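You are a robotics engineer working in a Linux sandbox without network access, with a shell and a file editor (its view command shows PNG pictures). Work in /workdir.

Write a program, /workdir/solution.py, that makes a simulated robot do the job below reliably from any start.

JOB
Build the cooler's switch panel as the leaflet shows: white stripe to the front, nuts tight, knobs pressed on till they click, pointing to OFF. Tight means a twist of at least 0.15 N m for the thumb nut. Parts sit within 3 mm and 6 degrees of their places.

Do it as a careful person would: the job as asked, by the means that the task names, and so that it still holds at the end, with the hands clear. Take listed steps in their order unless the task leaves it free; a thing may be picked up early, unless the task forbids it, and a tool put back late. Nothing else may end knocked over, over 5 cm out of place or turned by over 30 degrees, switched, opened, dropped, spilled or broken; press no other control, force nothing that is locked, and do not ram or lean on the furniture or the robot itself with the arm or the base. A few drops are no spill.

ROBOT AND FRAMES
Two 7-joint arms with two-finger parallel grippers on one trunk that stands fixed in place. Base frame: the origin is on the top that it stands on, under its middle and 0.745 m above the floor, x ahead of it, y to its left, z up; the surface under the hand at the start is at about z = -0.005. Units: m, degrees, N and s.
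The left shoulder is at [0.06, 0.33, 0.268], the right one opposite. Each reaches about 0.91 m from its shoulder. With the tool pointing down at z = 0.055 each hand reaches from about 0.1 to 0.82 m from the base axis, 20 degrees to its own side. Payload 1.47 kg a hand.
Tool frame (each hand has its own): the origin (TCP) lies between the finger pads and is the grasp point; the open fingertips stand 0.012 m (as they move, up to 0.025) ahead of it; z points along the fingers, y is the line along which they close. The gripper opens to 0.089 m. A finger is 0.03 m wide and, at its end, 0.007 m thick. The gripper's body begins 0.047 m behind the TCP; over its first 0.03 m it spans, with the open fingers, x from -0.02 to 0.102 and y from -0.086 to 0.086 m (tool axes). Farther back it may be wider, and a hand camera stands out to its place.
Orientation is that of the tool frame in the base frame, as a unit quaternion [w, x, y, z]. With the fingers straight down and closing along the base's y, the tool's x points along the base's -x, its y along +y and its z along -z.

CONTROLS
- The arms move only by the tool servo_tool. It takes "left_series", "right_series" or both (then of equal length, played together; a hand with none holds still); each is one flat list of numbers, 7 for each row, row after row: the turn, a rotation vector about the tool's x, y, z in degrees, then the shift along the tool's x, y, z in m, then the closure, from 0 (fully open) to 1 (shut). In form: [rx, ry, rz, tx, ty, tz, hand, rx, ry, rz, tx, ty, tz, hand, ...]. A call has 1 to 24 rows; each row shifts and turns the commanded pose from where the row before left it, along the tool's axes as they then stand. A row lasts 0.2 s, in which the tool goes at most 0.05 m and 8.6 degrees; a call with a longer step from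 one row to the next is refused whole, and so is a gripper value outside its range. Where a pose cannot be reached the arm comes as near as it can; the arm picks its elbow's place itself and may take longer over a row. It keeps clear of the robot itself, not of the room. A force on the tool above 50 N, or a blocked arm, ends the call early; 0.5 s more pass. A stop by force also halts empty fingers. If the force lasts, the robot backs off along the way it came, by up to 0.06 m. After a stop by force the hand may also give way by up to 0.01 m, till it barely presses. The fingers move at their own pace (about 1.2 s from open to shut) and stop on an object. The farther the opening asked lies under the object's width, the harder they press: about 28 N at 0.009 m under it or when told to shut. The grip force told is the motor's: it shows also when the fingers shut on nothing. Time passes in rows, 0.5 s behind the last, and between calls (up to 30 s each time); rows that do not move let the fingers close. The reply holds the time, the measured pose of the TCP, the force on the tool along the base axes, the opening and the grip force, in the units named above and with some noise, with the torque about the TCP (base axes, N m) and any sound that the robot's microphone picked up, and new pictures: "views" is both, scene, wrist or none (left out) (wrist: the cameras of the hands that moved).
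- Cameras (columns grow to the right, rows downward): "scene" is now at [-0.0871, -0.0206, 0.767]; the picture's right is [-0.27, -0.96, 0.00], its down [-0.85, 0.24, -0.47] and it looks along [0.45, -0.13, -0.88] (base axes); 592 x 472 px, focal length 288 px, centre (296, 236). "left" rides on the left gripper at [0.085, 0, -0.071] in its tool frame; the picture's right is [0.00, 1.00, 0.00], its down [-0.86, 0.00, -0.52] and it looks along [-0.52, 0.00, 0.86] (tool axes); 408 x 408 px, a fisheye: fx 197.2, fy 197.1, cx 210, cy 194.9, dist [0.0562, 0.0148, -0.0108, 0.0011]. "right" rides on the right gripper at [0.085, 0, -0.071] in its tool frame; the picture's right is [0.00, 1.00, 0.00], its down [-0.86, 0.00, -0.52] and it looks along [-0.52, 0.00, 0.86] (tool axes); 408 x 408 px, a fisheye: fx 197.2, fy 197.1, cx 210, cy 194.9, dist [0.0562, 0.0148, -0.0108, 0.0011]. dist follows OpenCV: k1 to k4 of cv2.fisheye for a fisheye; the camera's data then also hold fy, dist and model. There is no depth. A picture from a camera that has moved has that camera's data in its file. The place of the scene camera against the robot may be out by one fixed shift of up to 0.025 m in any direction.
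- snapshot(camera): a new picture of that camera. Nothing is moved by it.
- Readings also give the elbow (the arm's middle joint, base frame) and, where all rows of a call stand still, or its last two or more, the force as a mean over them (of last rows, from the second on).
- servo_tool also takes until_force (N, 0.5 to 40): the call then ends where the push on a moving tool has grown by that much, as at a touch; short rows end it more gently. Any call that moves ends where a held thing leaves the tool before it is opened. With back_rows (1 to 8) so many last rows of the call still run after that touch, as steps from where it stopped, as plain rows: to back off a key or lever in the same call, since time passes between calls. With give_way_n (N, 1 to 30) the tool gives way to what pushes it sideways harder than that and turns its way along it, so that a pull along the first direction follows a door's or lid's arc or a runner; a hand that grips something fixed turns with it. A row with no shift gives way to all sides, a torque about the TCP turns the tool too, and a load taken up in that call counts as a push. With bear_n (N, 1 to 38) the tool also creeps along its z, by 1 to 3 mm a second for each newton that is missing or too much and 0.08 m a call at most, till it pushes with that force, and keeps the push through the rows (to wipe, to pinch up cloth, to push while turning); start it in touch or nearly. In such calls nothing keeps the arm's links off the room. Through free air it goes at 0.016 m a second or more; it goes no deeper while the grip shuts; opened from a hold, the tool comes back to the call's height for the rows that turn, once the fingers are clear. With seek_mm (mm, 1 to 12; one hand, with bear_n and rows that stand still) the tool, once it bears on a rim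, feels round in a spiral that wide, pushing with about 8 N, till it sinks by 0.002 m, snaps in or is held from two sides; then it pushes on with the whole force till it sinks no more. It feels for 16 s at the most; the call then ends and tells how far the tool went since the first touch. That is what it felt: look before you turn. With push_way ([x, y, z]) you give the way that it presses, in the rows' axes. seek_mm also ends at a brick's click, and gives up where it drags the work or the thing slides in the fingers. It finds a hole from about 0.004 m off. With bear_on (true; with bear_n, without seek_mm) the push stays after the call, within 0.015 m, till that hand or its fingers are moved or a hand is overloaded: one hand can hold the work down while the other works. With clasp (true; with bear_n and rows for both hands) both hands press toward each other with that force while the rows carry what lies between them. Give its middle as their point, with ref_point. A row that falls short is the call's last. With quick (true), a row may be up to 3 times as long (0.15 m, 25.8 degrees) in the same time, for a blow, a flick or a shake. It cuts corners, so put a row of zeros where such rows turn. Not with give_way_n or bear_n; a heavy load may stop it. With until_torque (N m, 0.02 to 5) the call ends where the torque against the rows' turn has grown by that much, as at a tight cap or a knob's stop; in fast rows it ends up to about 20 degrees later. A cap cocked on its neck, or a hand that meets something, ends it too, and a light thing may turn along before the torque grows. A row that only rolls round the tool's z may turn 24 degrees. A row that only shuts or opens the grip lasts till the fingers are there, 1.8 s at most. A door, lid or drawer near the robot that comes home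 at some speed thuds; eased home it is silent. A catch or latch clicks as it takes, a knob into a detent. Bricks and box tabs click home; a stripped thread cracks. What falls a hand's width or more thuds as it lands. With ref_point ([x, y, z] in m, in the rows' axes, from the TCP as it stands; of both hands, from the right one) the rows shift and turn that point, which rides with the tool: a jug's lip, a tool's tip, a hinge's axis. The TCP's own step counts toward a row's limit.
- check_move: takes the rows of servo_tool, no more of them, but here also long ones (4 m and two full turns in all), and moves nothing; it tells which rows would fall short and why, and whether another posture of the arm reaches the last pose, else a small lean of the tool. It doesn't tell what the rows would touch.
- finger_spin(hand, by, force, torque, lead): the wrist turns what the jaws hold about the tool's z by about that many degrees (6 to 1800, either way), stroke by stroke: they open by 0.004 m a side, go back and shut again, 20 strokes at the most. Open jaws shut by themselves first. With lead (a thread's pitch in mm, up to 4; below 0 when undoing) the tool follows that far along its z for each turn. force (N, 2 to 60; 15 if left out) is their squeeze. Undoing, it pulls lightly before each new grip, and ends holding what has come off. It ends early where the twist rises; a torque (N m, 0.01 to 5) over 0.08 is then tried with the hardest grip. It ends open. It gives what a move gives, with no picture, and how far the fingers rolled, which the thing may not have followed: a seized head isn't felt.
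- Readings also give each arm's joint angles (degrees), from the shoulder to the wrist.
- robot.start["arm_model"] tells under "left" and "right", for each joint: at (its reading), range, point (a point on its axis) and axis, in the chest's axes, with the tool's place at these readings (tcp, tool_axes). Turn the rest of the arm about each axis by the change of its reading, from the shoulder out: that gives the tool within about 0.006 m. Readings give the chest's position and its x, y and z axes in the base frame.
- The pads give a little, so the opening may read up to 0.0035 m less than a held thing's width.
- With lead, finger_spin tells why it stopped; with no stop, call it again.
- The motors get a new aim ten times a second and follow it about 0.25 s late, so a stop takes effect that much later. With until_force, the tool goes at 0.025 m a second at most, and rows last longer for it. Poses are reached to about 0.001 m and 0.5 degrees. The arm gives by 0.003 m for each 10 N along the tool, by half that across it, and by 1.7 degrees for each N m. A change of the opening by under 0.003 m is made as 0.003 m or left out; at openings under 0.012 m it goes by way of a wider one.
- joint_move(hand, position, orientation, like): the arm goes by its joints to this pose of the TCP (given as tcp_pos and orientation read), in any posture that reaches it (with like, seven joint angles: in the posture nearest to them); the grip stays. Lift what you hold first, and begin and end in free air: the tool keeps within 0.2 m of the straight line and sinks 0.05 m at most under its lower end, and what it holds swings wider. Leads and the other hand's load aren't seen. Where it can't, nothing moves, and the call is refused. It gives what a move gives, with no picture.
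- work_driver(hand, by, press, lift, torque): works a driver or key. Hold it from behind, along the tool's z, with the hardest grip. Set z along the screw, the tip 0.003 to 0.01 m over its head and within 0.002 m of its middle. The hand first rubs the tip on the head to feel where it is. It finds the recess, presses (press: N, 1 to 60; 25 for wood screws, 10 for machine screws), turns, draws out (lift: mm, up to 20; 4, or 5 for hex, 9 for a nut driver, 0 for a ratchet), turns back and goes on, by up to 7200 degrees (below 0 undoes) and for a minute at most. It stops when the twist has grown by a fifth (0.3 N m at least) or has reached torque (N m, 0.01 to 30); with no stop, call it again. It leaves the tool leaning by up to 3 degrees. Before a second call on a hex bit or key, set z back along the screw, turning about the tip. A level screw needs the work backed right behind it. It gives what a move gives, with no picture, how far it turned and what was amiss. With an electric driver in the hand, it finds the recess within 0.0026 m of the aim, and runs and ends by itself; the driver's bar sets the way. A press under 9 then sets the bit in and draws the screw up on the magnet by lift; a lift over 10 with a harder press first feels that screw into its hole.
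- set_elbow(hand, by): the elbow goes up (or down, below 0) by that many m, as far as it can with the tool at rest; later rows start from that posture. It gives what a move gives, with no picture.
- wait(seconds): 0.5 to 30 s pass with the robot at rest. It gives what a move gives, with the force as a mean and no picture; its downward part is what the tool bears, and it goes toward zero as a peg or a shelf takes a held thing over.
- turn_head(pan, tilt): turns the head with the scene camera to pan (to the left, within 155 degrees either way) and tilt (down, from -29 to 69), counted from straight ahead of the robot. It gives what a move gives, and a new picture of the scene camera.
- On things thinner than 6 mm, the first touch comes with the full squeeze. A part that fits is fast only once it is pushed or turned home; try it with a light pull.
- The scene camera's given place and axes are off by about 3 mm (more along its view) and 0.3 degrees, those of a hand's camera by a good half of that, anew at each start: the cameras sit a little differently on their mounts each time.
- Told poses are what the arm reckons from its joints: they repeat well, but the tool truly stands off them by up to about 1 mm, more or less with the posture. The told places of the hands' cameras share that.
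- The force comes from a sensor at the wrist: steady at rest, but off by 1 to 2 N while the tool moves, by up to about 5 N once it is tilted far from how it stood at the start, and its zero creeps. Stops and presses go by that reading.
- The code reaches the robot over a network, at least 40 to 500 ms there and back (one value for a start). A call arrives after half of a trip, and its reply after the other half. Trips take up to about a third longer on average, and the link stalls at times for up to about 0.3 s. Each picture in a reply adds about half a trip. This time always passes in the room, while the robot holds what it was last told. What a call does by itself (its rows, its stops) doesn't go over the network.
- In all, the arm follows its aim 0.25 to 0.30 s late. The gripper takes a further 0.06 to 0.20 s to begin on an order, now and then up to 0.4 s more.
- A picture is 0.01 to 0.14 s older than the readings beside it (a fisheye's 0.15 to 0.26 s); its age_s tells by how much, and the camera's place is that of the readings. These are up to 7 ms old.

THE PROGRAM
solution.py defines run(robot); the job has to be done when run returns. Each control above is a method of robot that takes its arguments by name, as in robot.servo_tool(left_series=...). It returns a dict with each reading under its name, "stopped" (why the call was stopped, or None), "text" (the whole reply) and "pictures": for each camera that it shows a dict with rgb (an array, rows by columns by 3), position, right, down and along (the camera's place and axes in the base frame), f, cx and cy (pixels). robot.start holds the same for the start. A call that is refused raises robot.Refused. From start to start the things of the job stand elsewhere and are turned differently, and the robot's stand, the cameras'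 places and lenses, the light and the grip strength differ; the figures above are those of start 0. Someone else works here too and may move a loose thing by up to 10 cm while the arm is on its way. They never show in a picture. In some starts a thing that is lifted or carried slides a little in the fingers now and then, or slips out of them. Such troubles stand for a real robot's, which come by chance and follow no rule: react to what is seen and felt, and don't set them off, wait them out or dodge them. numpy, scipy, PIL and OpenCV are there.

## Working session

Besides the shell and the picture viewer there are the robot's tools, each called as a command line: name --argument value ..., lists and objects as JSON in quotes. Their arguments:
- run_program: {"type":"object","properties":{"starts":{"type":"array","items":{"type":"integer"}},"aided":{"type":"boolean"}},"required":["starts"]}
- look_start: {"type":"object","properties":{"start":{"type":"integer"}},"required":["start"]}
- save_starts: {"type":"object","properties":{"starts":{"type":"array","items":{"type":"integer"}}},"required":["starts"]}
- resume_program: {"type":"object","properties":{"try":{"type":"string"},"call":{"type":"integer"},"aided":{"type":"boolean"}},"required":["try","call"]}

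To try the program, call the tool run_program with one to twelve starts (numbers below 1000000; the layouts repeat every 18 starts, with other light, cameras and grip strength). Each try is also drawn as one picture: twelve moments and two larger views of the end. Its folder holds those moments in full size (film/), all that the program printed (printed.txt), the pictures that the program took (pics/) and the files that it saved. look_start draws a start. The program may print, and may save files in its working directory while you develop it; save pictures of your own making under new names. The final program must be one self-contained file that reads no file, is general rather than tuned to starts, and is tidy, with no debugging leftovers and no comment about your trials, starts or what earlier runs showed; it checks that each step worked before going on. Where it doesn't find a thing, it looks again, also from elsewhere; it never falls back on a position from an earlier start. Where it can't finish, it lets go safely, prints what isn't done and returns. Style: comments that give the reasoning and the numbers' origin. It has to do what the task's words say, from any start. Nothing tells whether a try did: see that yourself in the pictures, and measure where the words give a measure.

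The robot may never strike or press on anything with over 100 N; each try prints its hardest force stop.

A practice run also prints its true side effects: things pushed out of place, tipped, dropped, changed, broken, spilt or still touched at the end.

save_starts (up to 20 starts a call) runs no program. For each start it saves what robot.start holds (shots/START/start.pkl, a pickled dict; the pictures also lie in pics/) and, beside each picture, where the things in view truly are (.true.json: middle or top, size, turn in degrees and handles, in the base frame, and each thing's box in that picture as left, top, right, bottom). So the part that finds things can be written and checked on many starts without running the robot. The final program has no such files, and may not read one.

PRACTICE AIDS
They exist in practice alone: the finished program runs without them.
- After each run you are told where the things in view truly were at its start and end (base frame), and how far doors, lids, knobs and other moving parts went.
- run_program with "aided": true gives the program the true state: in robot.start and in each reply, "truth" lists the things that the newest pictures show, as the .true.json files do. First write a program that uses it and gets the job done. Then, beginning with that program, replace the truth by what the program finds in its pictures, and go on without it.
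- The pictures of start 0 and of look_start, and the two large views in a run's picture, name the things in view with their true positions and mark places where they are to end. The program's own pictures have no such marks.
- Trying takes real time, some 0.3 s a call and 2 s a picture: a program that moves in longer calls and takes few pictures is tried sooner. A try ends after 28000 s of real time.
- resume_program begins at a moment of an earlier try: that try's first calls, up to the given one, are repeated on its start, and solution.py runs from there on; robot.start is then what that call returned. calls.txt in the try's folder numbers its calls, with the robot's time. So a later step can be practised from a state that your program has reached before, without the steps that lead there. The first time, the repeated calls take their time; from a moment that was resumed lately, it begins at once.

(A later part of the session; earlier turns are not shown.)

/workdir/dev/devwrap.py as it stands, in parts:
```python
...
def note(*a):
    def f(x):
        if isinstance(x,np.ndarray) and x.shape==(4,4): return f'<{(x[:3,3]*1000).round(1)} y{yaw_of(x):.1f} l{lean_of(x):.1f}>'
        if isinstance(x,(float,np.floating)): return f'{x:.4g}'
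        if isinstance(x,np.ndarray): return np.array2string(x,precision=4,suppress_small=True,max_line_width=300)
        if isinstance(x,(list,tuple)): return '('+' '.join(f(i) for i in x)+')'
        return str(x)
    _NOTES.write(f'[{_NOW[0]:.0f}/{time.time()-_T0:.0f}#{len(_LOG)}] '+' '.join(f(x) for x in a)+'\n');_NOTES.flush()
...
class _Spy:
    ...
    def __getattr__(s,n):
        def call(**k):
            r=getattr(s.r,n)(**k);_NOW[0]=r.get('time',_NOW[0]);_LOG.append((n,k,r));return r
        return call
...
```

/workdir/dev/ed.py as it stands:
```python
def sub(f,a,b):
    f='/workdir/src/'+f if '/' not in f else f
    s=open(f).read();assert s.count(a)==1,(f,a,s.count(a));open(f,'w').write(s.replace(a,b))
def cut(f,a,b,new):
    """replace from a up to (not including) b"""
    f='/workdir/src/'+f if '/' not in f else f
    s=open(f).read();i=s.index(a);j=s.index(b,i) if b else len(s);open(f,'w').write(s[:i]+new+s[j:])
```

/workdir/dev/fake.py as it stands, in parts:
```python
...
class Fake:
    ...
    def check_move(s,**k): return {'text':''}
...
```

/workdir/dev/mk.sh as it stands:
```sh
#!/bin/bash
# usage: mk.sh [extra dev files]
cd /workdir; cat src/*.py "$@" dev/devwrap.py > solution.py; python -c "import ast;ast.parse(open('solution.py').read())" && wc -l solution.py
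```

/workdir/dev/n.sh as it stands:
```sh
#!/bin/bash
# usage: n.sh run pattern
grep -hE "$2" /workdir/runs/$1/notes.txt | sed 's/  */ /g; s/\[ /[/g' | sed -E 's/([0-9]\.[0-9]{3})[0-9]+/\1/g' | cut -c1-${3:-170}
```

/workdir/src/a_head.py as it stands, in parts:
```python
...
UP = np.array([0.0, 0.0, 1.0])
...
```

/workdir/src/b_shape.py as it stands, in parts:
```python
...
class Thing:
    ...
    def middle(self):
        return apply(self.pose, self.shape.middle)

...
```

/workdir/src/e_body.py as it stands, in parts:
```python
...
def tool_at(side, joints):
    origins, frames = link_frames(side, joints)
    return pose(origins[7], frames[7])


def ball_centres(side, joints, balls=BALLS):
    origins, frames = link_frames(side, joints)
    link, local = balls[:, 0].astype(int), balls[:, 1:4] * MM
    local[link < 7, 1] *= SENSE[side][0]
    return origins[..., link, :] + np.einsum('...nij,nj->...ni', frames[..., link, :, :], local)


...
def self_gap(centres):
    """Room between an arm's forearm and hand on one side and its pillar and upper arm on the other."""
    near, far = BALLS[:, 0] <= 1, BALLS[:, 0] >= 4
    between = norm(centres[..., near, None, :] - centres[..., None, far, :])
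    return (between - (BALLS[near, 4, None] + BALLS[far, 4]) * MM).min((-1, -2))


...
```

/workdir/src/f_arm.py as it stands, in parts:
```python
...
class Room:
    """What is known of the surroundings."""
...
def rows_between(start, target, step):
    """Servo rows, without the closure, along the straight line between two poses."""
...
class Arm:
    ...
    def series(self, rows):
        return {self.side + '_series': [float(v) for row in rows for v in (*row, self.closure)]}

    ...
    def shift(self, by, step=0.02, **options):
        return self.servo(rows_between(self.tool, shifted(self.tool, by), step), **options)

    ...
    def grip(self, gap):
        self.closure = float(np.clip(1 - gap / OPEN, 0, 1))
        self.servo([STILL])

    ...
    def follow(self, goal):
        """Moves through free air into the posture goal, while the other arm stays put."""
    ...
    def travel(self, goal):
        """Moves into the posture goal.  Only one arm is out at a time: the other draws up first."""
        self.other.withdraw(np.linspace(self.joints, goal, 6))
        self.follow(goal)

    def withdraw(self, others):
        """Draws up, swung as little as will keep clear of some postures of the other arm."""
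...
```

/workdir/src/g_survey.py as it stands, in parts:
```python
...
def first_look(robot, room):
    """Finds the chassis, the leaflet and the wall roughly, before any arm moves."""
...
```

```bash
cd /workdir && for d in runs/013_*; do echo "== $d"; grep -h PRINT $d/notes.txt | cut -c1-170 | awk '{k=$0; sub(/^\[[^ ]* /,"",k); if(k!=p)print; p=k}' | head -14; done; cat dev/rp.py dev/lib.py dev/t12.py dev/t13.py dev/maps.py | head -150
```

```text
== runs/013_start19
[201/243#97] PRINT black switch: the left arm refuses the move
[296/325#151] PRINT blue switch: the left arm refuses the move
[607/629#322] PRINT blue switch: the left arm has no clear way
[661/685#352] PRINT blue switch: the left arm refuses the move
[711/728#380] PRINT Traceback (most recent call last):
== runs/013_start20
[67/132#31] PRINT yellow switch: the fingers shut to 0 mm, which is not the width of the yellow switch
[456/485#292] PRINT Traceback (most recent call last):
== runs/013_start21
[75/91#31] PRINT yellow switch: the fingers shut to 0 mm, which is not the width of the yellow switch
[1227/1418#670] PRINT done
== runs/013_start22
[164/231#99] PRINT blue switch: the fingers shut to 0 mm, which is not the width of the blue switch
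[873/1108#569] PRINT pointer knob: the right arm has no clear way
[885/1125#573] PRINT pointer knob: the right arm refuses the move
[890/1135#575] PRINT pointer knob: the right arm has no clear way
[895/1143#576] PRINT pointer knob: the right arm refuses the move
[963/1228#629] PRINT done
== runs/013_start24
[463/473#258] PRINT capacitor: the capacitor is not to be found
[463/473#258] PRINT Traceback (most recent call last):
== runs/013_start25
[134/186#74] PRINT black switch: the arms are in each other's way
[138/190#76] PRINT black switch: the left arm has no clear way
[162/210#88] PRINT black switch: the fingers shut to 34 mm, which is not the width of the black switch
[184/226#100] PRINT black switch: the arms are in each other's way
[190/233#103] PRINT black switch: the left arm has no clear way
[230/268#126] PRINT black switch: the fingers shut to 34 mm, which is not the width of the black switch
[230/268#126] PRINT Traceback (most recent call last):
== runs/013_start26
[114/173#46] PRINT yellow switch: the left arm refuses the move
[242/292#122] PRINT yellow switch: the right arm refuses the move
[330/378#171] PRINT yellow switch: the left arm refuses the move
[375/420#197] PRINT yellow switch: the yellow switch slipped out of the fingers
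[418/456#219] PRINT yellow switch: the fingers shut to 32 mm, which is not the width of the yellow switch
[436/470#228] PRINT Traceback (most recent call last):
== runs/013_start27
[165/200#75] PRINT Traceback (most recent call last):
== runs/013_start28
[12/14#7] PRINT Traceback (most recent call last):
== runs/013_start31
[870/819#457] PRINT Traceback (most recent call last):
== runs/013_start34
[394/467#287] PRINT face plate: the face plate does not go in
[1091/1370#746] PRINT done
== runs/013_start35
[250/301#130] PRINT fuse holder: the fingers shut to 0 mm, which is not the width of the fuse holder
[795/750#401] PRINT Traceback (most recent call last):
from lib import *
import lib
lib.note=lambda *a:None
class R:
    def __init__(s,start): s.start=start
def both(d):
    L=pickle.load(open(glob.glob(f'/workdir/runs/{d}')[-1]+'/log.pkl','rb'));return L if isinstance(L,tuple) else (L,[])
def logof(d): return both(d)[0]
def truths(L):
    out=[]
    for _,_,r in L:
        for t in r.get('truth',[]):
            if not any(t['name']==o['name'] and norm(np.array(t['centre'])-o['centre'])<0.005 for o in out): out.append(t)
    for t in out:
        T=pose([*t['centre'][:2],t['foot_top_z'][0]],yaw=t['yaw'])
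        if 'switch' in t['name']: T=T@pose([0,-0.004,0])
        if 'chassis' in t['name']: T=T@pose([0,0,-0.006])
        t['T']=T
    return out
def replay(n):
    L=logof(f'01[01]_start{n}');rb=R(L[0][2]);room=Room(rb);first_look(rb,room)
    views=[room.view(a.picture,a) for a in room.arms]
    for _,k,r in L[1:]:
        for a in room.arms: a.read(r)
        for a in room.arms:
            if a.side in r.get('pictures',{}): views.append(room.view(r['pictures'][a.side],a))
    return room,views,truths(L),L
ALL=[0,1,2,3,5,6,7,8,9,10,11,13,14,15,16,17]
if __name__=='__main__':
    E=[]
    for n in ALL:
        L=logof(f'01[01]_start{n}')
        for c,k,r in L:
            if c=='joint_move':
                s=k['hand'];q=np.array(r[s+'_joint angles']);d=norm(ball_centres(s,q)-ball_centres(s,np.array(k['like']))).max();E.append((d,norm(np.array(r[s+'_tcp_pos'])-k['position'])))
                if d>0.015: print(n,np.round(k['like']),np.round(q-k['like']),round(d,3))
    print(np.percentile(E,[50,90,100],axis=0))
    room,views,tr,L=replay(7)
    tile([v.picture['rgb'] for v in views],4,'/tmp/a.png')
import glob,pickle,sys,time,json
for _f in sorted(glob.glob('/workdir/src/*.py')): exec(compile(open(_f).read(),_f,'exec'))
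from vt import tile,load,pics
np.set_printoptions(precision=4,suppress=True,linewidth=170)
def overlay(v,items,size=None,scale=5,masked=True):
    U=[borders(v,s,T)[1] for s,T in items];uv=np.concatenate(U)
    if not len(uv): return np.zeros((10,10,3),np.uint8)
    c=(uv.min(0)+uv.max(0))/2
    w,h=size if size else (uv.max(0)-uv.min(0)+16).astype(int)
    M=np.array([[scale,0,(w/2-c[0])*scale],[0,scale,(h/2-c[1])*scale]])
    im=cv2.warpAffine(np.ascontiguousarray(v.picture['rgb']),M,(int(w*scale),int(h*scale)),flags=cv2.INTER_CUBIC)
    im=np.clip(im*1.3,0,255).astype(np.uint8)
    for p in uv@M[:,:2].T+M[:,2]: cv2.circle(im,(int(round(p[0])),int(round(p[1]))),1,(255,0,255),-1)
    return im
def fmt(T): return f'{(T[:3,3]*1000).round(2)} yaw {yaw_of(T):.2f} lean {lean_of(T):.2f}'
class FakeArm:
    def __init__(s,n): s.side=n;s.lens_error=np.eye(4)
    def take(s,r):
        q=r[s.side+'_orientation'];s.tool=pose(r[s.side+'_tcp_pos'],Rotation.from_quat([*q[1:],q[0]]).as_matrix());s.gap=r[s.side+'_finger_gap']
from fake import *
import lib,sys
from rp import truths,logof,replay
from multiprocessing import Pool
lib.note=lambda *a:None
PL=[('yellow',72,11),('black',0,11),('blue',-72,11),('fuse',36,11),('pilot',-36,11),('capac',-110,11),('face',0,11),('thumb',-137,37),('thumb',137,37),('pointer',-72,38),('pointer',0,38),('pointer',72,38)]
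V=len(sys.argv)>1
def one(n):
    rb=Fake(n);room=Room(rb);first_look(rb,room)
    tr=truths(logof(f'01[01]_start{n}')) if n not in (4,12) else truths([(0,0,{'truth':things(n)})])
    for a in room.arms: a.slide(shifted(a.tool,max(0.35-a.tool[2,3],0.001)*UP),0.04)
    room.chassis.pose=[t for t in tr if 'chassis' in t['name']][0]['T'];room.height=room.chassis.pose[2,3]
    for p in room.parts:
        c=[t for t in tr if t['name']==p.name]
        if c: p.pose=c[0]['T'];tr=[t for t in tr if t is not c[0]]
    room.bench=Delaunay([t.pose[:2,3] for t in room.body+room.things()])
    out=[];t0=time.time()
    for p,(nm,x,z) in zip(room.parts,PL):
        if p.pose is None: out.append(nm[:3]+'?');continue
        seat=room.chassis.pose@pose([x*MM,0,z*MM]);s=nm[:3]+':'
        for k in range(6):
            t=time.time()
            try: pl=Planner(room,p).plan(seat)
            except Trouble as e: s+='FAIL';break
            g=pl.grasp;a=g.arm;s+=f'{a.side[0].upper()}{pl.price:.0f}'+(f'p{180-lean_of(g.hold):.0f}' if lean_of(g.hold)<179 else '')+'f'*int(abs(g.joints[4])>90)+'F'*int(abs(pl.joints[4])>90)+(f'({time.time()-t:.0f}s)' if time.time()-t>3 else '')
            old=p.pose
            try:
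                tool=p.pose@g.hold;a.grip(g.opening);a.travel(g.joints);a.grip(g.width);a.load,a.in_hand=p,inverse(g.hold);tool=pl.goal@g.hold;a.travel(pl.joints);a.load=None;p.pose=pl.goal
            except NoWay as e:
                q=pl.joints if a.load else g.joints;s+='!'+('2' if a.load else '1');V and print(n,nm,e,a.joints.round(),q.round(),a.other.joints.round(),a.between(q,a.other.joints).round(3),a.spare(np.array([a.joints,q]),a.gap)[:,-6:].min(1).round(3));a.load=None;p.pose=old;room.mishaps.append((a,tool));continue
            if pl.final:break
            s+='>'
        p.pose=seat;out.append(s)
    print(n,f'{time.time()-t0:.0f}s m{rb.moves}',' '.join(out),flush=True)
with Pool(2) as P: P.map(one,[int(a) for a in sys.argv[1:]] or range(18),1)
from fake import *
import lib,sys
from rp import truths,logof,replay
lib.note=lambda *a:None
def setup(n):
    rb=Fake(n);room=Room(rb);first_look(rb,room)
    tr=truths(logof(f'01[01]_start{n}')) if n not in (4,12) else truths([(0,0,{'truth':things(n)})])
    for a in room.arms: a.slide(shifted(a.tool,max(0.35-a.tool[2,3],0.001)*UP),0.04)
    room.chassis.pose=[t for t in tr if 'chassis' in t['name']][0]['T'];room.height=room.chassis.pose[2,3]
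    for p in room.parts:
        c=[t for t in tr if t['name']==p.name]
        if c: p.pose=c[0]['T'];tr=[t for t in tr if t is not c[0]]
    room.bench=Delaunay([t.pose[:2,3] for t in room.body+room.things()]);return room
if __name__=='__main__':
  for n,i,pit in ((7,1,(0,15,30,45,-30,-45)),(14,1,(0,))):
    room=setup(n);p=room.parts[i];print(n,fmt(p.pose),fmt(room.wall.pose))
    for g in Planner(room,p).grasps(p.pose,pit)[:4]:
        a=g.arm;a.grip(g.opening);print(a.side,round(g.price),g.joints.round(),(tool_at(a.side,g.joints)[:3,2:].T).ravel().round(2),a.spare(g.joints[None],g.opening)[0,-6:])
        for lift,out in ((0.03,-0.1),(0.1,-0.1),(0.1,0)):
            tool=tool_at(a.side,g.joints);q=a.nearest_posture(shifted(tool, lift * UP + out * unit(tool[:3, 3] - SHOULDER[a.side]) * [1, 1, 0]), g.joints)
            if q is not None: print('    ',q.round(),a.spare(q[None],g.opening)[0,-6:])
from lib import *
def things(s):
    out=[]
    for c in ('scene','left','right'):
        for t in json.load(open(f'/workdir/shots/{s}/pics/000_{c}.true.json'))['things']:
            if not any(t['name']==o['name'] and norm(np.array(t['centre'])-o['centre'])<0.005 for o in out): out.append(t)
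    return out
if __name__=='__main__':
    col={'blue':(0,80,255),'black':(0,0,0),'yellow':(220,190,0),'capac':(120,120,120),'lamp':(255,0,0),'fuse':(0,160,0),'plate':(30,30,130),'nut':(180,110,0),'knob':(255,0,255),'leaflet':(0,200,200),'chassis':(150,100,50)}
    ims=[]
    for s in range(18):
        im=np.full((520,640,3),255,np.uint8);S=340
        px=lambda p:(int(320-p[1]*S),int(370-p[0]*S))
        for y in (.33,-.33):
            cv2.circle(im,px((.06,y)),int(.065*S),(150,150,150),-1);cv2.circle(im,px((.06,y)),int(.725*S),(200,200,200),1);cv2.circle(im,px((.06,y)),int(.21*S),(200,200,200),1)
        cv2.circle(im,px((0,0)),int(.05*S),(60,60,60),-1);cv2.line(im,px((.07,0)),px((-.16,0)),(60,60,60),10)
        T=things(s)
        for t in T:
            c=[v for k,v in col.items() if k in t['name']];c=c[0] if c else (0,255,0)
            P=apply(pose(t['centre'],yaw=t['yaw']),np.array([[1,1,0],[1,-1,0],[-1,-1,0],[-1,1,0]])*np.array(t['size'])/2)
            pts=np.array([px(p) for p in P])
            (cv2.polylines(im,[pts],True,c,2) if 'leaf' in t['name'] else cv2.fillPoly(im,[pts],c))
        cv2.putText(im,f'{s} n={len(T)}',(5,25),0,0.8,(0,0,0),2);cv2.rectangle(im,(0,0),(639,519),(0,0,0));ims.append(im)
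    tile(ims[:9],3,'/tmp/m0.png');tile(ims[9:],3,'/tmp/m1.png')
```

```bash
cd /workdir && ls runs/013_start19; grep -n -i -E "refus" runs/013_start{19,22,26}/calls.txt | cut -c1-330 | head -20; grep -h refused runs/013_*/notes.txt | cut -c1-200 | head -30
```

```text
calls.txt
film
film.png
log.pkl
notes.txt
pics
printed.txt
solution.py
[199/238#96] refused left [-68.7  -3.7   4.2 140.9   0.3  42.8  26.1] [ 23.7292 -23.2721 -28.0305 154.4448 116.4666 -25.2003 104.775 ]
[201/241#97] refused left [-37.8 -10.2  -6.5 145.5  38.6  19.9  52.9] [ 54.5389 -29.7961 -38.774  158.9597 155.1888 -47.8671 131.    ]
[201/242#97] refused left [-37.8 -10.2  -6.5 145.5  38.6  19.9  52.9] [ 54.5389 -29.7961 -38.774  158.9597 155.1888 -47.8671 131.    ]
[201/243#97] refused left [-37.8 -10.2  -6.5 145.5  38.6  19.9  52.9] [ 54.5389 -29.7961 -38.774  158.9597 155.1888 -47.8671 131.    ]
[293/320#150] refused left [-74.5 -18.7  -4.7 155.5  -2.6  43.3 -42.5] [  33.937   -54.1976  -45.8607  161.7503   93.3089  -45.3111 -100.625 ]
[296/323#151] refused left [-38.5 -30.5 -18.3 157.7  28.9  13.7 -61.4] [  70.0826  -66.0301  -59.5809  163.8337  125.2785  -74.8482 -120.    ]
[296/324#151] refused left [-38.5 -30.5 -18.3 157.7  28.9  13.7 -61.4] [  70.0826  -66.0301  -59.5809  163.8337  125.2785  -74.8482 -120.    ]
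[296/325#151] refused left [-38.5 -30.5 -18.3 157.7  28.9  13.7 -61.4] [  70.0826  -66.0301  -59.5809  163.8337  125.2785  -74.8482 -120.    ]
[342/370#178] refused left [ 58.9 -34.6 -25.7 154.2  59.5 -15.1  34. ] [ 68.5314 -63.3797 -59.1317 163.4421 126.4777 -72.6157 -32.    ]
[342/370#178] refused left [ 58.9 -34.6 -25.7 154.2  59.5 -15.1  34. ] [ 68.5314 -63.3797 -59.1317 163.4421 126.4777 -72.6157 -32.    ]
[342/371#178] refused left [ 58.9 -34.6 -25.7 154.2  59.5 -15.1  34. ] [ 68.5314 -63.3797 -59.1317 163.4421 126.4777 -72.6157 -32.    ]
[342/372#178] refused left [ 58.9 -34.6 -25.7 154.2  59.5 -15.1  34. ] [ 68.5314 -63.3797 -59.1317 163.4421 126.4777 -72.6157 -32.    ]
[396/425#207] refused left [-30.1  -1.3  -4.6 128.7  -0.1  52.7  89.7] [ 43.5107 -34.4956 -48.5273 158.3035 146.99   -51.1618  27.    ]
[396/425#207] refused left [-30.1  -1.3  -4.6 128.7  -0.1  52.7  89.7] [ 43.5107 -34.4956 -48.5273 158.3035 146.99   -51.1618  27.    ]
[396/426#207] refused left [-30.1  -1.3  -4.6 128.7  -0.1  52.7  89.7] [ 43.5107 -34.4956 -48.5273 158.3035 146.99   -51.1618  27.    ]
[396/427#207] refused left [-30.1  -1.3  -4.6 128.7  -0.1  52.7  89.7] [ 43.5107 -34.4956 -48.5273 158.3035 146.99   -51.1618  27.    ]
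[444/472#233] refused left [ 77.2 -28.2 -29.8 145.7  64.1 -14.  -62.1] [ 68.5314 -63.3797 -59.1317 163.4421 126.4777 -72.6157 -32.    ]
[444/473#233] refused left [ 77.2 -28.2 -29.8 145.7  64.1 -14.  -62.1] [ 68.5314 -63.3797 -59.1317 163.4421 126.4777 -72.6157 -32.    ]
[444/473#233] refused left [ 77.2 -28.2 -29.8 145.7  64.1 -14.  -62.1] [ 68.5314 -63.3797 -59.1317 163.4421 126.4777 -72.6157 -32.    ]
[444/474#233] refused left [ 77.2 -28.2 -29.8 145.7  64.1 -14.  -62.1] [ 68.5314 -63.3797 -59.1317 163.4421 126.4777 -72.6157 -32.    ]
[498/523#263] refused left [  75.8  -29.6  -28.6  146.6   60.8  -14.1 -103.5] [  70.0826  -66.0301  -59.5809  163.8337  125.2785  -74.8482 -120.    ]
[498/523#263] refused left [  75.8  -29.6  -28.6  146.6   60.8  -14.1 -103.5] [  70.0826  -66.0301  -59.5809  163.8337  125.2785  -74.8482 -120.    ]
[498/524#263] refused left [  75.8  -29.6  -28.6  146.6   60.8  -14.1 -103.5] [  70.0826  -66.0301  -59.5809  163.8337  125.2785  -74.8482 -120.    ]
[498/525#263] refused left [  75.8  -29.6  -28.6  146.6   60.8  -14.1 -103.5] [  70.0826  -66.0301  -59.5809  163.8337  125.2785  -74.8482 -120.    ]
[558/580#295] refused left [-34.3  -5.5  -2.7 133.6  -0.4  51.9 -90.2] [ 41.6539 -33.2176 -47.5206 158.0437 148.3683 -50.3877 115.    ]
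[558/581#295] refused left [-34.3  -5.5  -2.7 133.6  -0.4  51.9 -90.2] [ 41.6539 -33.2176 -47.5206 158.0437 148.3683 -50.3877 115.    ]
[558/581#295] refused left [-34.3  -5.5  -2.7 133.6  -0.4  51.9 -90.2] [ 41.6539 -33.2176 -47.5206 158.0437 148.3683 -50.3877 115.    ]
[558/582#295] refused left [-34.3  -5.5  -2.7 133.6  -0.4  51.9 -90.2] [ 41.6539 -33.2176 -47.5206 158.0437 148.3683 -50.3877 115.    ]
[661/683#352] refused left [ 76.9 -28.7 -29.9 146.4  61.5 -13.8 -60. ] [ 68.5314 -63.3797 -59.1317 163.4421 126.4777 -72.6157 -32.    ]
[661/683#352] refused left [ 76.9 -28.7 -29.9 146.4  61.5 -13.8 -60. ] [ 68.5314 -63.3797 -59.1317 163.4421 126.4777 -72.6157 -32.    ]
```

```bash
cd /workdir && sed -n 90,104p runs/013_start19/calls.txt | cut -c1-300; grep -h refused runs/013_start{22,26,25}/notes.txt | uniq -f1 | cut -c1-200 | head -30; grep -h refused runs/01[012]*/notes.txt | uniq -f1| cut -c1-200 | head; grep -h SHORT runs/013*/notes.txt | cut -c1-330 | head
```

```text
90 188.8 s check_move
91 193.2 s servo_tool
92 194.9 s servo_tool
93 195.2 s check_move
94 197.4 s servo_tool
95 198.7 s joint_move
96 201.2 s joint_move
97 203.8 s joint_move
98 206.3 s joint_move
99 208.5 s joint_move
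100 209.0 s check_move
101 210.2 s servo_tool
102 210.5 s check_move
103 212.7 s servo_tool
104 215.8 s servo_tool
[881/1118#571] refused right [  59.7   57.3 -108.4  124.  -126.9  -85.    56.9] [-27.0125  -5.4805   0.     141.8173   0.      43.6632 114.1671]
[884/1122#572] refused right [ 67.4  41.8 -82.1 126.  -96.9 -50.7  37.7] [-12.1038 -28.5319   0.     162.3339   0.      46.198   56.9   ]
[885/1125#573] refused right [  93.1   44.6 -117.6  135.9 -111.1  -64.2   43.4] [ 85.532   13.5928 -26.669  131.3529 -23.5655  19.3638  -8.575 ]
[885/1125#573] refused right [  93.1   44.6 -117.6  135.9 -111.1  -64.2   43.4] [ 92.338   24.3952 -62.896  134.5186 -55.1103 -10.7408   9.7   ]
[888/1130#574] refused right [  93.1   44.6 -117.5  135.9 -111.   -64.1   43.4] [ 25.9459 -49.0481   0.     173.1018   0.      55.9464  32.    ]
[890/1133#575] refused right [  92.8   45.5 -120.3  131.6 -113.9  -68.5   46.9] [ -4.0088  -1.1205   0.     130.981    0.      50.1395  43.4   ]
[895/1141#576] refused right [ 77.2  35.7 -88.5 132.  -85.7 -41.1  33.5] [  9.9288 -13.6387   0.     138.9212   0.      54.7175  96.2897]
[895/1142#576] refused right [ 77.2  35.7 -88.5 132.  -85.7 -41.1  33.5] [ 14.7364  -7.6576   0.     134.5299   0.      53.1277  33.5   ]
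[895/1142#576] refused right [ 77.2  35.7 -88.5 132.  -85.7 -41.1  33.5] [-11.0085   4.0748  -0.     126.0388   0.      49.8864  25.6901]
[895/1143#576] refused right [ 77.2  35.7 -88.5 132.  -85.7 -41.1  33.5] [  9.9877  -8.0565   0.     138.9315   0.      49.1249 -88.01  ]
[895/1145#576] refused right [ 77.2  35.7 -88.5 132.  -85.7 -41.1  33.5] [ -6.6773 -35.2673   0.     161.5398   0.      53.7275  33.5   ]
[895/1146#576] refused right [ 77.2  35.7 -88.5 132.  -85.7 -41.1  33.5] [ -7.9126  10.0987  -0.     118.4067   0.      51.4945 -28.    ]
[895/1147#576] refused right [ 77.2  35.7 -88.5 132.  -85.7 -41.1  33.5] [ 10.4143 -32.1526   0.     151.9531   0.      60.1995  21.4474]
[895/1147#576] refused right [ 77.2  35.7 -88.5 132.  -85.7 -41.1  33.5] [  2.5368  -9.1272   0.     132.7926   0.      56.3346 -28.    ]
[899/1150#577] refused right [ 105.7   37.  -120.5  148.4  -94.8  -44.4   34. ] [ 84.388   19.9452 -48.346  132.5686 -42.4103   0.8092  34.75  ]
[899/1151#577] refused right [ 105.7   37.  -120.5  148.4  -94.8  -44.4   34. ] [ 98.638   20.5952 -64.346  140.7686 -46.9603  -0.8408  35.    ]
[114/172#46] refused left [ 57.4  12.5   4.  121.6  -1.3  46.2  48.9] [80.0179 54.4746 -1.1501 54.0412  0.9871 71.4922 -4.    ]
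[153/210#72] refused left [ 55.1   9.1   3.8 126.2  -0.8  44.6  36.5] [80.0179 54.4746 -1.1501 54.0412  0.9871 71.4922 -4.    ]
[197/249#98] refused left [  43.1   11.     0.8  121.1    0.    47.9 -145.7] [  58.3544   63.1324   48.1752   51.9169  -42.6105   79.0775 -168.    ]
[242/290#122] refused right [ 19.1 -29.6  -0.6 146.4  -0.1  63.1 -77.3] [ 28.916  -32.4926 -25.2276 164.5424 161.7215 -46.8876 -77.    ]
[281/327#145] refused right [ 38.8 -11.8   8.  150.    2.2  41.8 156.4] [ 33.858  -22.1463  -8.6138 157.2712  81.9608  -2.5438 129.7   ]
[286/333#146] refused right [-13.3 -20.5   0.7 155.3   0.5  45.3 102.6] [ 28.916  -32.4926 -25.2276 164.5424 161.7215 -46.8876 103.    ]
[330/376#171] refused left [ 44.5   3.    0.6 111.9  -0.1  65.  -77.1] [  58.3544   63.1324   48.1752   51.9169  -42.6105   79.0775 -168.    ]
[206/267#103] SHORT [-15. -11.   8. 151.   8.  78.   5.] left hand would fall short: row 4 (row 4: the arm would meet the robot's body; short by 0.015 m and 0.0 degrees; no clear posture reaches the last pose from here)
```

View /workdir/runs/013_start19/film.png

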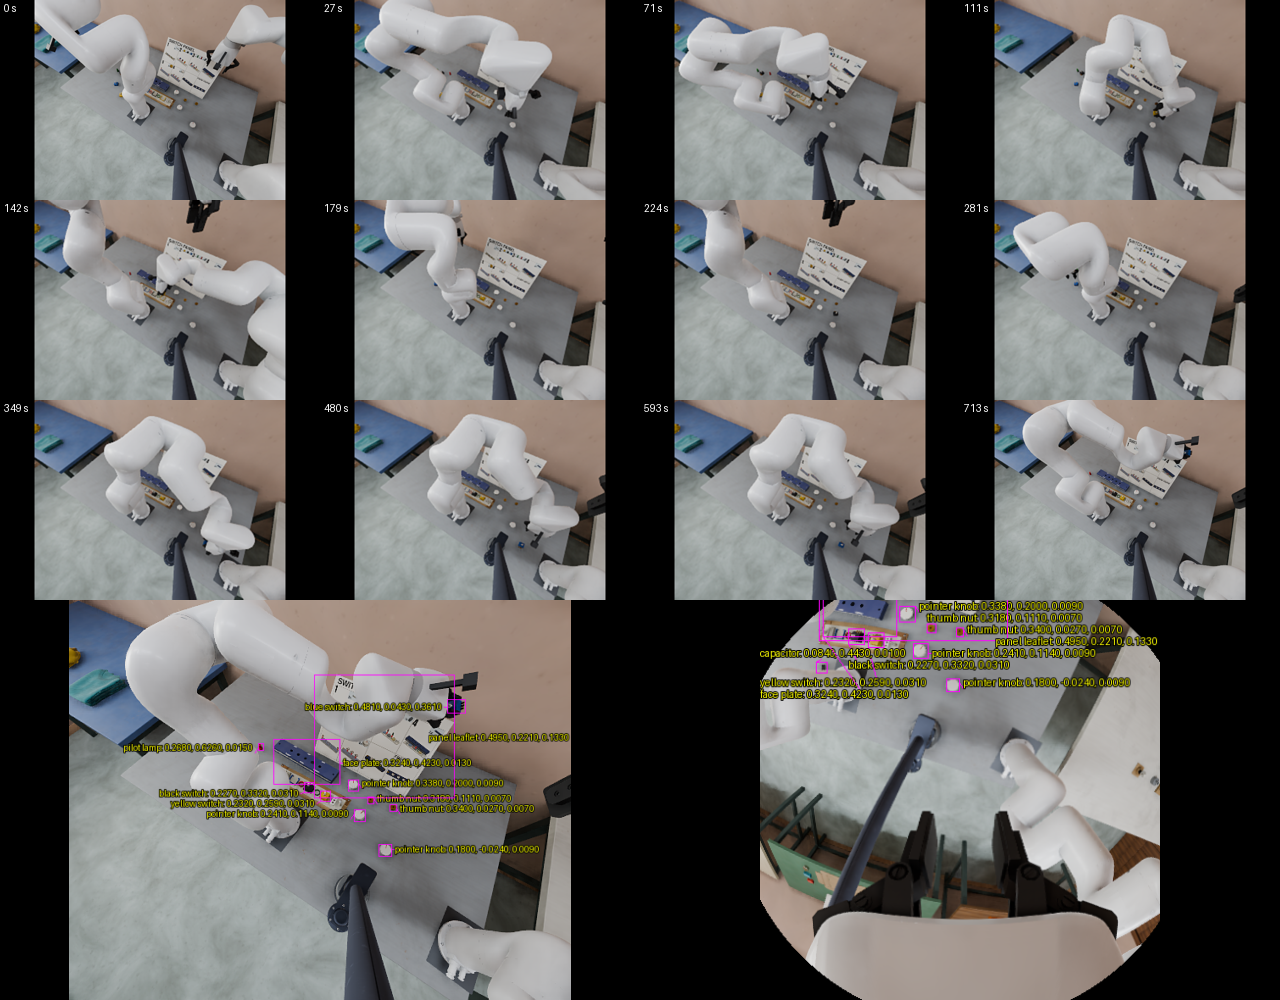

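```bash
cd /workdir && python - <<'E'
import sys;sys.path.insert(0,'dev')
from ed import *
sub('/workdir/dev/devwrap.py',"""            r=getattr(s.r,n)(**k);_NOW[0]""","""            try: r=getattr(s.r,n)(**k)
            except s.r.Refused as e: note('REFUSAL',n,str(e).replace('\\n',' ')[:400]);raise
            _NOW[0]""")
E
cat > /tmp/probe.py <<'E'

def run(robot):
    room = Room(robot)
    first_look(robot, room)
    L,R=room.arms
    for arm in room.arms:
        arm.shift(max(0.35 - arm.tool[2, 3], 0) * UP, 0.04)
    def jm(arm,q):
        q=np.array(q,float);tool = tool_at(arm.side, q)
        x, y, z, w = Rotation.from_matrix(tool[:3, :3]).as_quat().tolist()
        note('try',arm.joints.round(),q,tool,self_gap(ball_centres(arm.side,np.linspace(arm.joints,q,9))))
        try:
            r=arm.call('joint_move', hand=arm.side, position=tool[:3, 3].tolist(), orientation=[w, x, y, z], like=q.tolist());note('ok',arm.joints.round(),r['text'][-150:]);return True
        except NoWay as e:
            rows=rows_between(arm.tool,tool,0.05)
            if len(rows)<25: note('CHECK',robot.check_move(**arm.series(rows))['text'][-400:])
    L.grip(0.03)
    if room.chassis.middle[1]>0:
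        L.travel(np.array([-37.8,-10.2,-6.5,145.5,38.6,19.9,52.9]))
        a=L.joints.copy();b=np.array([54.5389,-29.7961,-38.774,158.9597,155.1888,-47.8671,131.])
        jm(L,b)
        for q in np.linspace(a,b,9)[1:]: jm(L,q)
        L.travel(np.array([58.9,-34.6,-25.7,154.2,59.5,-15.1,34.]))
        a=L.joints.copy();b=np.array([68.5314,-63.3797,-59.1317,163.4421,126.4777,-72.6157,-32.])
        jm(L,b)
        for q in np.linspace(a,b,9)[1:]: jm(L,q)
    else:
        b=np.array([80.0179,54.4746,-1.1501,54.0412,0.9871,71.4922,-4.])
        R.withdraw(b[None])
        L.follow(np.array([57.4,12.5,4.,121.6,-1.3,46.2,48.9]))
        a=L.joints.copy()
        jm(L,b)
        for q in np.linspace(a,b,9)[1:]: jm(L,q)
E
dev/mk.sh /tmp/probe.py; grep -n -E "PLAN|move" runs/013_start19/notes.txt | sed -n 14,40p | cut -c1-200
```

```text
1833 solution.py
59:[77/134#24] move left [0.0518 0.5612 0.1182] [-100.  -28.    1.  161.    9.   60.   26.] off 2.422
62:[98/151#36] move left [0.3737 0.252  0.2461] [ 14. -30.  -0. 142.  -0.  68.   1.] off 0.5
63:[101/154#37] move left [ 0.2826 -0.0261  0.1182] [ 61.  10.  -3. 122.   1.  63.   1.] off 2.67
66:[113/165#45] PLAN yellow switch right 45.99 True <[ 0.   0.  35.1] y180.0 l180.0> [ 60.  -6.  -2. 143.  -0.  43.  24.] [ 74.  34.   0.  89.  -0.  58. -20.]
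67:[117/168#47] move left [0.2405 0.1691 0.5805] [ 42. -22.   0.  75.   0. 127.   2.] off 0.5
68:[122/171#48] move right [ 0.2664 -0.002   0.1182] [ 60.  -6.  -2. 143.  -0.  43.  24.] off 5.93
71:[141/187#60] move right [0.2298 0.2595 0.1182] [ 74.  34.   0.  89.  -0.  58. -20.] off 0.6276
77:[169/215#79] PLAN black switch left 297.6 True <[ 0.   0.  35.1] y-0.0 l180.0> [-75.  -4.  10. 141.   1.  43.  26.] [ 55. -30. -39. 159. 155. -48. 131.]
78:[173/217#81] move right [0.1813 0.0057 0.2523] [ 70. -23.   0. 135.   0.  68. -19.] off 1.335
79:[176/219#82] move right [ 0.1375 -0.101   0.5805] [ 71. -22.   0.  75.   0. 127. -19.] off 3.2
80:[179/221#83] move left [0.3981 0.5929 0.2371] [-46.  -8.   8. 124.   1.  64.  20.] off 1.645
81:[180/222#84] move left [0.2314 0.6916 0.1182] [-75.  -4.  10. 141.   1.  43.  26.] off 2.445
84:[199/237#96] move right [ 0.1502 -0.1056  0.5805] [ 68. -22.   0.  75.   0. 127. -20.] off 0.9
86:[201/240#97] move left [0.4035 0.6513 0.1866] [-38. -10.  -7. 145.  39.  20.  52.] off 0.575
90:[201/243#97] PRINT black switch: the left arm refuses the move
91:[204/244#98] move right [ 0.1537 -0.1071  0.5805] [ 67. -22.   0.  75.   0. 127. -20.] off 0.3
92:[206/247#99] move left [0.3513 0.2984 0.2191] [  6. -35.  -0. 150.  -0.  66.   2.] off 0.3
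93:[208/249#100] move left [ 0.2642 -0.0038  0.1182] [ 52.  -5.   6. 142.   1.  43.   2.] off 0.5463
96:[219/260#107] PLAN black switch right 55.6 True <[ 0.   0.  34.9] y90.0 l180.0> [ 59.  -6.  -1. 144.  -0.  43.  24.] [76. 49. -0. 62.  0. 68. 72.]
97:[224/262#109] move left [0.2576 0.1906 0.5805] [ 35. -22.   0.  75.   0. 127.   2.] off 1.6
98:[226/264#110] move right [ 0.2642 -0.0038  0.1182] [ 59.  -6.  -1. 144.  -0.  43.  24.] off 6.16
101:[245/278#122] move left [0.2536 0.1852 0.5805] [ 37. -22.   0.  75.   0. 127.   3.] off 0.3
102:[248/282#123] move right [0.2225 0.3296 0.1182] [76. 49. -0. 62.  0. 68. 72.] off 1.322
108:[261/297#133] PLAN blue switch left 361.3 True <[ 0.   0.  34.9] y90.0 l180.0> [-76. -19.  -4. 156.  -2.  43. -43.] [  70.  -66.  -60.  164.  125.  -75. -120.]
109:[266/300#135] move right [0.2608 0.0157 0.2311] [ 60. -13.   0. 130.   0.  63.  52.] off 1.357
110:[269/301#136] move right [ 0.1218 -0.0962  0.5805] [ 75. -22.   0.  75.   0. 127.  72.] off 4.5
111:[271/303#137] move left [0.3108 0.5467 0.1458] [-41. -20.  -0. 152.  -0.  49.   1.] off 1.321
```

run_program --starts '[19,26]' --aided true

```text
start 19: the program ran to its end; ended at 45 s after 24 calls; force stops 0; side effects: none; picture: runs/017_start19/film.png
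truly, at the start (base frame, m): blue switch middle [0.124, 0.648, 0.02], turned -55.0 degrees; black switch middle [0.229, 0.69, 0.02], turned 91.0 degrees; yellow switch middle [0.069, 0.541, 0.02], turned 40.0 degrees; capacitor middle [0.084, 0.443, 0.01], turned 104.0 degrees; pilot lamp middle [0.268, 0.626, 0.015], turned 152.0 degrees; fuse holder middle [0.231, 0.738, 0.016], turned 112.0 degrees; face plate middle [0.324, 0.423, 0.013], turned -89.0 degrees; thumb nut middle [0.318, 0.111, 0.007], turned 14.0 degrees; thumb nut middle [0.34, 0.027, 0.007], turned 21.0 degrees; pointer knob middle [0.338, 0.2, 0.009], turned -64.0 degrees; pointer knob middle [0.241, 0.114, 0.009], turned -104.0 degrees; pointer knob middle [0.18, -0.024, 0.009], turned -67.0 degrees; panel leaflet middle [0.495, 0.221, 0.133], turned -88.0 degrees; panel chassis middle [0.224, 0.33, 0.03], turned -86.0 degrees
truly, at the end (base frame, m): blue switch middle [0.124, 0.648, 0.02], turned -55.0 degrees; black switch middle [0.229, 0.69, 0.02], turned 91.0 degrees; yellow switch middle [0.069, 0.541, 0.02], turned 40.0 degrees; capacitor middle [0.084, 0.443, 0.01], turned 104.0 degrees; pilot lamp middle [0.268, 0.626, 0.015], turned 152.0 degrees; fuse holder middle [0.231, 0.738, 0.016], turned 112.0 degrees; face plate middle [0.324, 0.423, 0.013], turned -89.0 degrees; thumb nut middle [0.318, 0.111, 0.007], turned 14.0 degrees; thumb nut middle [0.34, 0.027, 0.007], turned 21.0 degrees; pointer knob middle [0.338, 0.2, 0.009], turned -64.0 degrees; pointer knob middle [0.241, 0.114, 0.009], turned -104.0 degrees; pointer knob middle [0.18, -0.024, 0.009], turned -67.0 degrees; panel chassis middle [0.224, 0.33, 0.03], turned -86.0 degrees; panel leaflet middle [0.495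, 0.221, 0.133], turned -88.0 degrees

start 26: the program ran to its end; ended at 24 s after 16 calls; force stops 0; side effects: none; picture: runs/017_start26/film.png
truly, at the start (base frame, m): blue switch middle [0.252, 0.025, 0.015], turned 47.0 degrees; black switch middle [0.055, 0.075, 0.015], turned 173.0 degrees; yellow switch middle [0.296, -0.095, 0.015], turned -14.0 degrees; capacitor middle [0.235, 0.084, 0.006], turned 11.0 degrees; pilot lamp middle [0.371, -0.2, 0.011], turned 112.0 degrees; face plate middle [0.278, -0.316, 0.008], turned -75.0 degrees; thumb nut middle [0.394, -0.445, 0.002], turned -28.0 degrees; thumb nut middle [0.288, -0.527, 0.002], turned -7.0 degrees; pointer knob middle [0.11, -0.539, 0.004], turned -79.0 degrees; pointer knob middle [0.214, -0.582, 0.004], turned 140.0 degrees; pointer knob middle [0.326, -0.623, 0.004], turned -111.0 degrees; panel leaflet middle [0.511, -0.235, 0.128], turned -83.0 degrees; panel chassis middle [0.179, -0.282, 0.026], turned -83.0 degrees
truly, at the end (base frame, m): blue switch middle [0.252, 0.025, 0.015], turned 47.0 degrees; black switch middle [0.055, 0.075, 0.015], turned 173.0 degrees; yellow switch middle [0.296, -0.095, 0.015], turned -14.0 degrees; capacitor middle [0.235, 0.084, 0.006], turned 11.0 degrees; pilot lamp middle [0.371, -0.2, 0.011], turned 112.0 degrees; face plate middle [0.278, -0.316, 0.008], turned -75.0 degrees; thumb nut middle [0.394, -0.445, 0.002], turned -28.0 degrees; thumb nut middle [0.288, -0.527, 0.002], turned -7.0 degrees; pointer knob middle [0.11, -0.539, 0.004], turned -79.0 degrees; pointer knob middle [0.214, -0.582, 0.004], turned 140.0 degrees; pointer knob middle [0.326, -0.623, 0.004], turned -111.0 degrees; panel chassis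 middle [0.179, -0.282, 0.026], turned -83.0 degrees; panel leaflet middle [0.511, -0.235, 0.128], turned -83.0 degrees
```

```bash
cd /workdir && ls runs; dev/n.sh 017_start19 "REFUSAL|try|ok|CHECK" 330; dev/n.sh 017_start26 "REFUSAL|try|ok|CHECK" 330
```

```text
002_start12
003_start7
004_start7
005_start12
006_start12
007_start12
008_start12
009_start12
010_start0
010_start1
010_start6
010_start7
011_start10
011_start11
011_start13
011_start14
011_start15
011_start16
011_start17
011_start2
011_start3
011_start5
011_start8
011_start9
012_start0
012_start12
012_start15
012_start5
013_start19
013_start20
013_start21
013_start22
013_start24
013_start25
013_start26
013_start27
013_start28
013_start31
013_start34
013_start35
014_start19
014_start22
014_start26
014_start28
017_start19
017_start26
[11/9#6] try [-37. -10. -7. 146. 38. 20. 53.] [54.538 -29.796 -38.774 158.959 155.188 -47.867 131. ] <[222.5 329.6 118.2] y-85.9 l180.0> [0.118 0.115 0.111 0.107 0.103 0.099 0.095 0.088 0.053]
[15/11#7] ok [51. -28. -37. 159. 157. -47. 128.] 3, -0.368, 0.559]
[15/11#7] try [51. -28. -37. 159. 157. -47. 128.] [-25.820 -12.649 -11.059 147.182 52.561 11.429 63.012] <[434.2 630.3 208.6] y142.1 l140.2> [0.054 0.084 0.095 0.098 0.101 0.105 0.108 0.111 0.115]
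[18/13#8] ok [-26. -13. -11. 147. 52. 12. 63.] 3, -0.368, 0.559]
[18/13#8] try [-26. -13. -11. 147. 52. 12. 63.] [-14.340 -15.099 -15.018 148.864 67.222 2.958 72.725 ] <[447.4 606.5 220.2] y159.8 l134.9> [0.115 0.114 0.114 0.113 0.113 0.112 0.112 0.111 0.111]
[19/14#9] ok [-15. -15. -15. 149. 67. 3. 73.] 3, -0.368, 0.559]
[19/14#9] try [-15. -15. -15. 149. 67. 3. 73.] [-2.860 -17.548 -18.977 150.547 81.883 -5.512 82.437] <[444.9 578.4 217.5] y-175.5 l133.3> [0.111 0.110 0.110 0.109 0.109 0.108 0.108 0.107 0.107]
[21/15#10] ok [-4. -17. -18. 150. 82. -5. 82.] 3, -0.368, 0.559]
[21/15#10] try [-4. -17. -18. 150. 82. -5. 82.] [8.619 -19.998 -22.937 152.229 96.544 -13.983 92.15 ] <[428.5 543.5 200.9] y-147.0 l135.7> [0.107 0.107 0.106 0.106 0.105 0.105 0.104 0.104 0.103]
[22/16#11] ok [8. -20. -23. 152. 98. -14. 90.] 3, -0.368, 0.559]
[22/16#11] try [8. -20. -23. 152. 98. -14. 90.] [20.099 -22.447 -26.896 153.912 111.205 -22.454 101.862] <[398.5 499.6 174.6] y-124.5 l142.1> [0.104 0.104 0.103 0.102 0.102 0.101 0.100 0.100 0.099]
[24/17#12] ok [19. -22. -26. 154. 110. -22. 103.] 3, -0.368, 0.559]
[24/17#12] try [19. -22. -26. 154. 110. -22. 103.] [31.579 -24.897 -30.855 155.594 125.866 -30.925 111.575 ] <[354.2 446.5 145.9] y-109.1 l151.9> [0.098 0.098 0.097 0.097 0.097 0.096 0.096 0.096 0.095]
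[25/18#13] ok [29. -24. -29. 155. 127. -30. 110.] 3, -0.368, 0.559]
[25/18#13] try [29. -24. -29. 155. 127. -30. 110.] [43.059 -27.346 -34.814 157.277 140.527 -39.396 121.287] <[295.1 387.6 124.1] y-97.1 l164.8> [0.096 0.095 0.094 0.094 0.093 0.093 0.092 0.092 0.088]
[26/19#14] ok [40. -26. -32. 158. 142. -38. 120.] 3, -0.368, 0.559]
[26/19#14] try [40. -26. -32. 158. 142. -38. 120.] [54.538 -29.796 -38.774 158.959 155.188 -47.867 131. ] <[222.5 329.6 118.2] y-85.9 l180.0> [0.087 0.083 0.079 0.075 0.072 0.068 0.063 0.058 0.053]
[28/20#15] ok [51. -28. -36. 159. 157. -47. 128.] 3, -0.368, 0.559]
[31/22#16] try [60. -35. -26. 154. 59. -16. 34.] [68.531 -63.379 -59.131 163.442 126.477 -72.615 -32. ] <[217.4 402.7 118.2] y94.3 l180.0> [0.098 0.095 0.093 0.088 0.082 0.077 0.074 0.072 0.061]
[33/24#17] ok [66. -60. -58. 163. 128. -70. -35.] 3, -0.368, 0.559]
[33/24#17] try [66. -60. -58. 163. 128. -70. -35.] [60.891 -38.46 -30.579 155.530 67.434 -22.639 25.662] <[500.5 232. 326. ] y74.1 l116.5> [0.060 0.074 0.075 0.077 0.080 0.085 0.090 0.093 0.095]
[36/25#18] ok [58. -38. -29. 157. 63. -22. 30.] 681, 0.559]
[36/25#18] try [58. -38. -29. 157. 63. -22. 30.] [61.982 -42.019 -34.657 156.660 75.869 -29.778 17.425 ] <[492. 288.1 303. ] y82.7 l119.3> [0.093 0.093 0.093 0.093 0.093 0.093 0.093 0.093 0.093]
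[37/26#19] ok [58. -41. -32. 158. 74. -27. 20.] 3, -0.368, 0.559]
[37/26#19] try [58. -41. -32. 158. 74. -27. 20.] [63.074 -45.579 -38.736 157.790 84.304 -36.918 9.187] <[470.5 336.4 269.9] y90.6 l124.8> [0.090 0.090 0.090 0.090 0.09 0.089 0.089 0.088 0.088]
[38/27#20] ok [59. -44. -36. 158. 85. -33. 10.] 3, -0.368, 0.559]
[38/27#20] try [59. -44. -36. 158. 85. -33. 10.] [64.165 -49.139 -42.815 158.921 92.738 -44.057 0.95 ] <[436.6 373.4 231. ] y96.8 l132.6> [0.088 0.087 0.086 0.085 0.085 0.084 0.083 0.083 0.082]
[40/28#21] ok [60. -46. -40. 159. 94. -40. 1.] 3, -0.368, 0.559]
[40/28#21] try [60. -46. -40. 159. 94. -40. 1.] [65.257 -52.699 -46.894 160.051 101.173 -51.197 -7.287] <[391.7 397.6 191.4] y100.6 l142.5> [0.082 0.081 0.081 0.080 0.08 0.079 0.078 0.078 0.077]
[41/29#22] ok [62. -50. -45. 160. 103. -48. -9.] 3, -0.368, 0.559]
[41/29#22] try [62. -50. -45. 160. 103. -48. -9.] [66.348 -56.259 -50.973 161.181 109.608 -58.336 -15.525 ] <[338.1 408.9 156.5] y101.4 l153.9> [0.079 0.078 0.078 0.077 0.077 0.076 0.075 0.075 0.074]
[42/29#23] ok [63. -53. -49. 161. 111. -55. -17.] 3, -0.368, 0.559]
[42/29#23] try [63. -53. -49. 161. 111. -55. -17.] [67.44 -59.819 -55.052 162.311 118.043 -65.476 -23.762] <[278.9 409.5 130.9] y99.2 l166.5> [0.075 0.075 0.074 0.074 0.074 0.073 0.073 0.072 0.072]
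[44/31#24] ok [65. -57. -54. 162. 120. -62. -26.] 3, -0.368, 0.559]
[44/31#24] try [65. -57. -54. 162. 120. -62. -26.] [68.531 -63.379 -59.131 163.442 126.477 -72.615 -32. ] <[217.4 402.7 118.2] y94.3 l180.0> [0.076 0.075 0.074 0.074 0.073 0.070 0.067 0.064 0.061]
[45/31#25] ok [66. -60. -59. 163. 128. -70. -34.] 3, -0.368, 0.559]
[14/11#6] try [56. 13. 6. 122. -2. 46. 49.] [80.017 54.474 -1.150 54.041 0.987 71.492 -4. ] <[187.3 -352.6 113.5] y-83.0 l180.0> [0.167 0.181 0.194 0.206 0.215 0.224 0.230 0.235 0.237]
[14/11#6] REFUSAL joint_move it found no way there; nothing moved
[14/12#7] CHECK left hand would fall short: row 9 (row 9: the arm would meet the robot's body; short by 0.029 m and 7.0 degrees; no clear posture reaches the last pose from here; it does with the tool turned by [-24.0, 18.0, 0.0] degrees about the base axes)
[14/12#7] try [56. 13. 6. 122. -2. 46. 49.] [58.739 17.834 4.843 113.155 -1.189 49.361 42.375 ] <[294. -138.6 118. ] y-21.8 l179.4> [0.167 0.169 0.170 0.172 0.174 0.176 0.178 0.179 0.181]
[16/12#8] ok [56. 18. 8. 113. -2. 50. 43.] 0, -0.316, 0.559]
[16/12#8] try [56. 18. 8. 113. -2. 50. 43.] [61.779 23.068 3.987 104.710 -0.878 52.523 35.75 ] <[289.5 -176.6 121.7] y-30.2 l179.1> [0.182 0.183 0.185 0.186 0.188 0.190 0.191 0.193 0.194]
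[17/13#9] ok [61. 23. 5. 105. -2. 53. 37.] 0, -0.316, 0.559]
[17/13#9] try [61. 23. 5. 105. -2. 53. 37.] [64.819 28.303 3.131 96.265 -0.567 55.684 29.125 ] <[281.6 -212.7 123.8] y-38.8 l179.0> [0.194 0.196 0.197 0.199 0.200 0.201 0.203 0.204 0.206 ]
[18/14#10] ok [64. 28. 4. 96. -1. 56. 30.] 0, -0.316, 0.559]
[18/14#10] try [64. 28. 4. 96. -1. 56. 30.] [67.858 33.537 2.275 87.820 -0.256 58.846 22.5 ] <[270.1 -246.5 124.3] y-47.4 l178.9> [0.205 0.207 0.208 0.209 0.211 0.212 0.213 0.214 0.215]
[19/15#11] ok [68. 34. 2. 87. 0. 59. 22.] 0, -0.316, 0.559]
[19/15#11] try [68. 34. 2. 87. 0. 59. 22.] [70.898 38.771 1.418 79.375 0.054 62.007 15.875 ] <[254.9 -277.8 123.4] y-56.1 l179.1> [0.216 0.217 0.218 0.219 0.220 0.221 0.222 0.223 0.224 ]
[21/16#12] ok [69. 39. 4. 79. -2. 63. 17.] 0, -0.316, 0.559]
[21/16#12] try [69. 39. 4. 79. -2. 63. 17.] [73.938 44.005 0.562 70.930 0.365 65.169 9.25 ] <[236. -306.2 121.2] y-64.9 l179.3> [0.224 0.225 0.226 0.227 0.227 0.228 0.229 0.229 0.230]
[22/17#13] ok [73. 44. 2. 71. -0. 65. 9.] 0, -0.316, 0.559]
[22/17#13] try [73. 44. 2. 71. -0. 65. 9.] [76.978 49.240 -0.293 62.486 0.676 68.330 2.625 ] <[213.4 -331.3 117.9] y-73.9 l179.6> [0.230 0.231 0.231 0.232 0.232 0.233 0.234 0.234 0.235 ]
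[23/18#14] ok [75. 49. 3. 62. -2. 68. 4.] 0, -0.316, 0.559]
[23/18#14] try [75. 49. 3. 62. -2. 68. 4.] [80.017 54.474 -1.150 54.041 0.987 71.492 -4. ] <[187.3 -352.6 113.5] y-83.0 l180.0> [0.235 0.235 0.235 0.236 0.236 0.237 0.237 0.237 0.237]
[23/18#14] REFUSAL joint_move it found no way there; nothing moved
[23/18#15] CHECK left hand would fall short: row 2 (row 2: the arm would meet the robot's body; short by 0.012 m and 3.0 degrees; no clear posture reaches the last pose from here; it does with the tool turned by [-24.0, 18.0, 0.0] degrees about the base axes)
```

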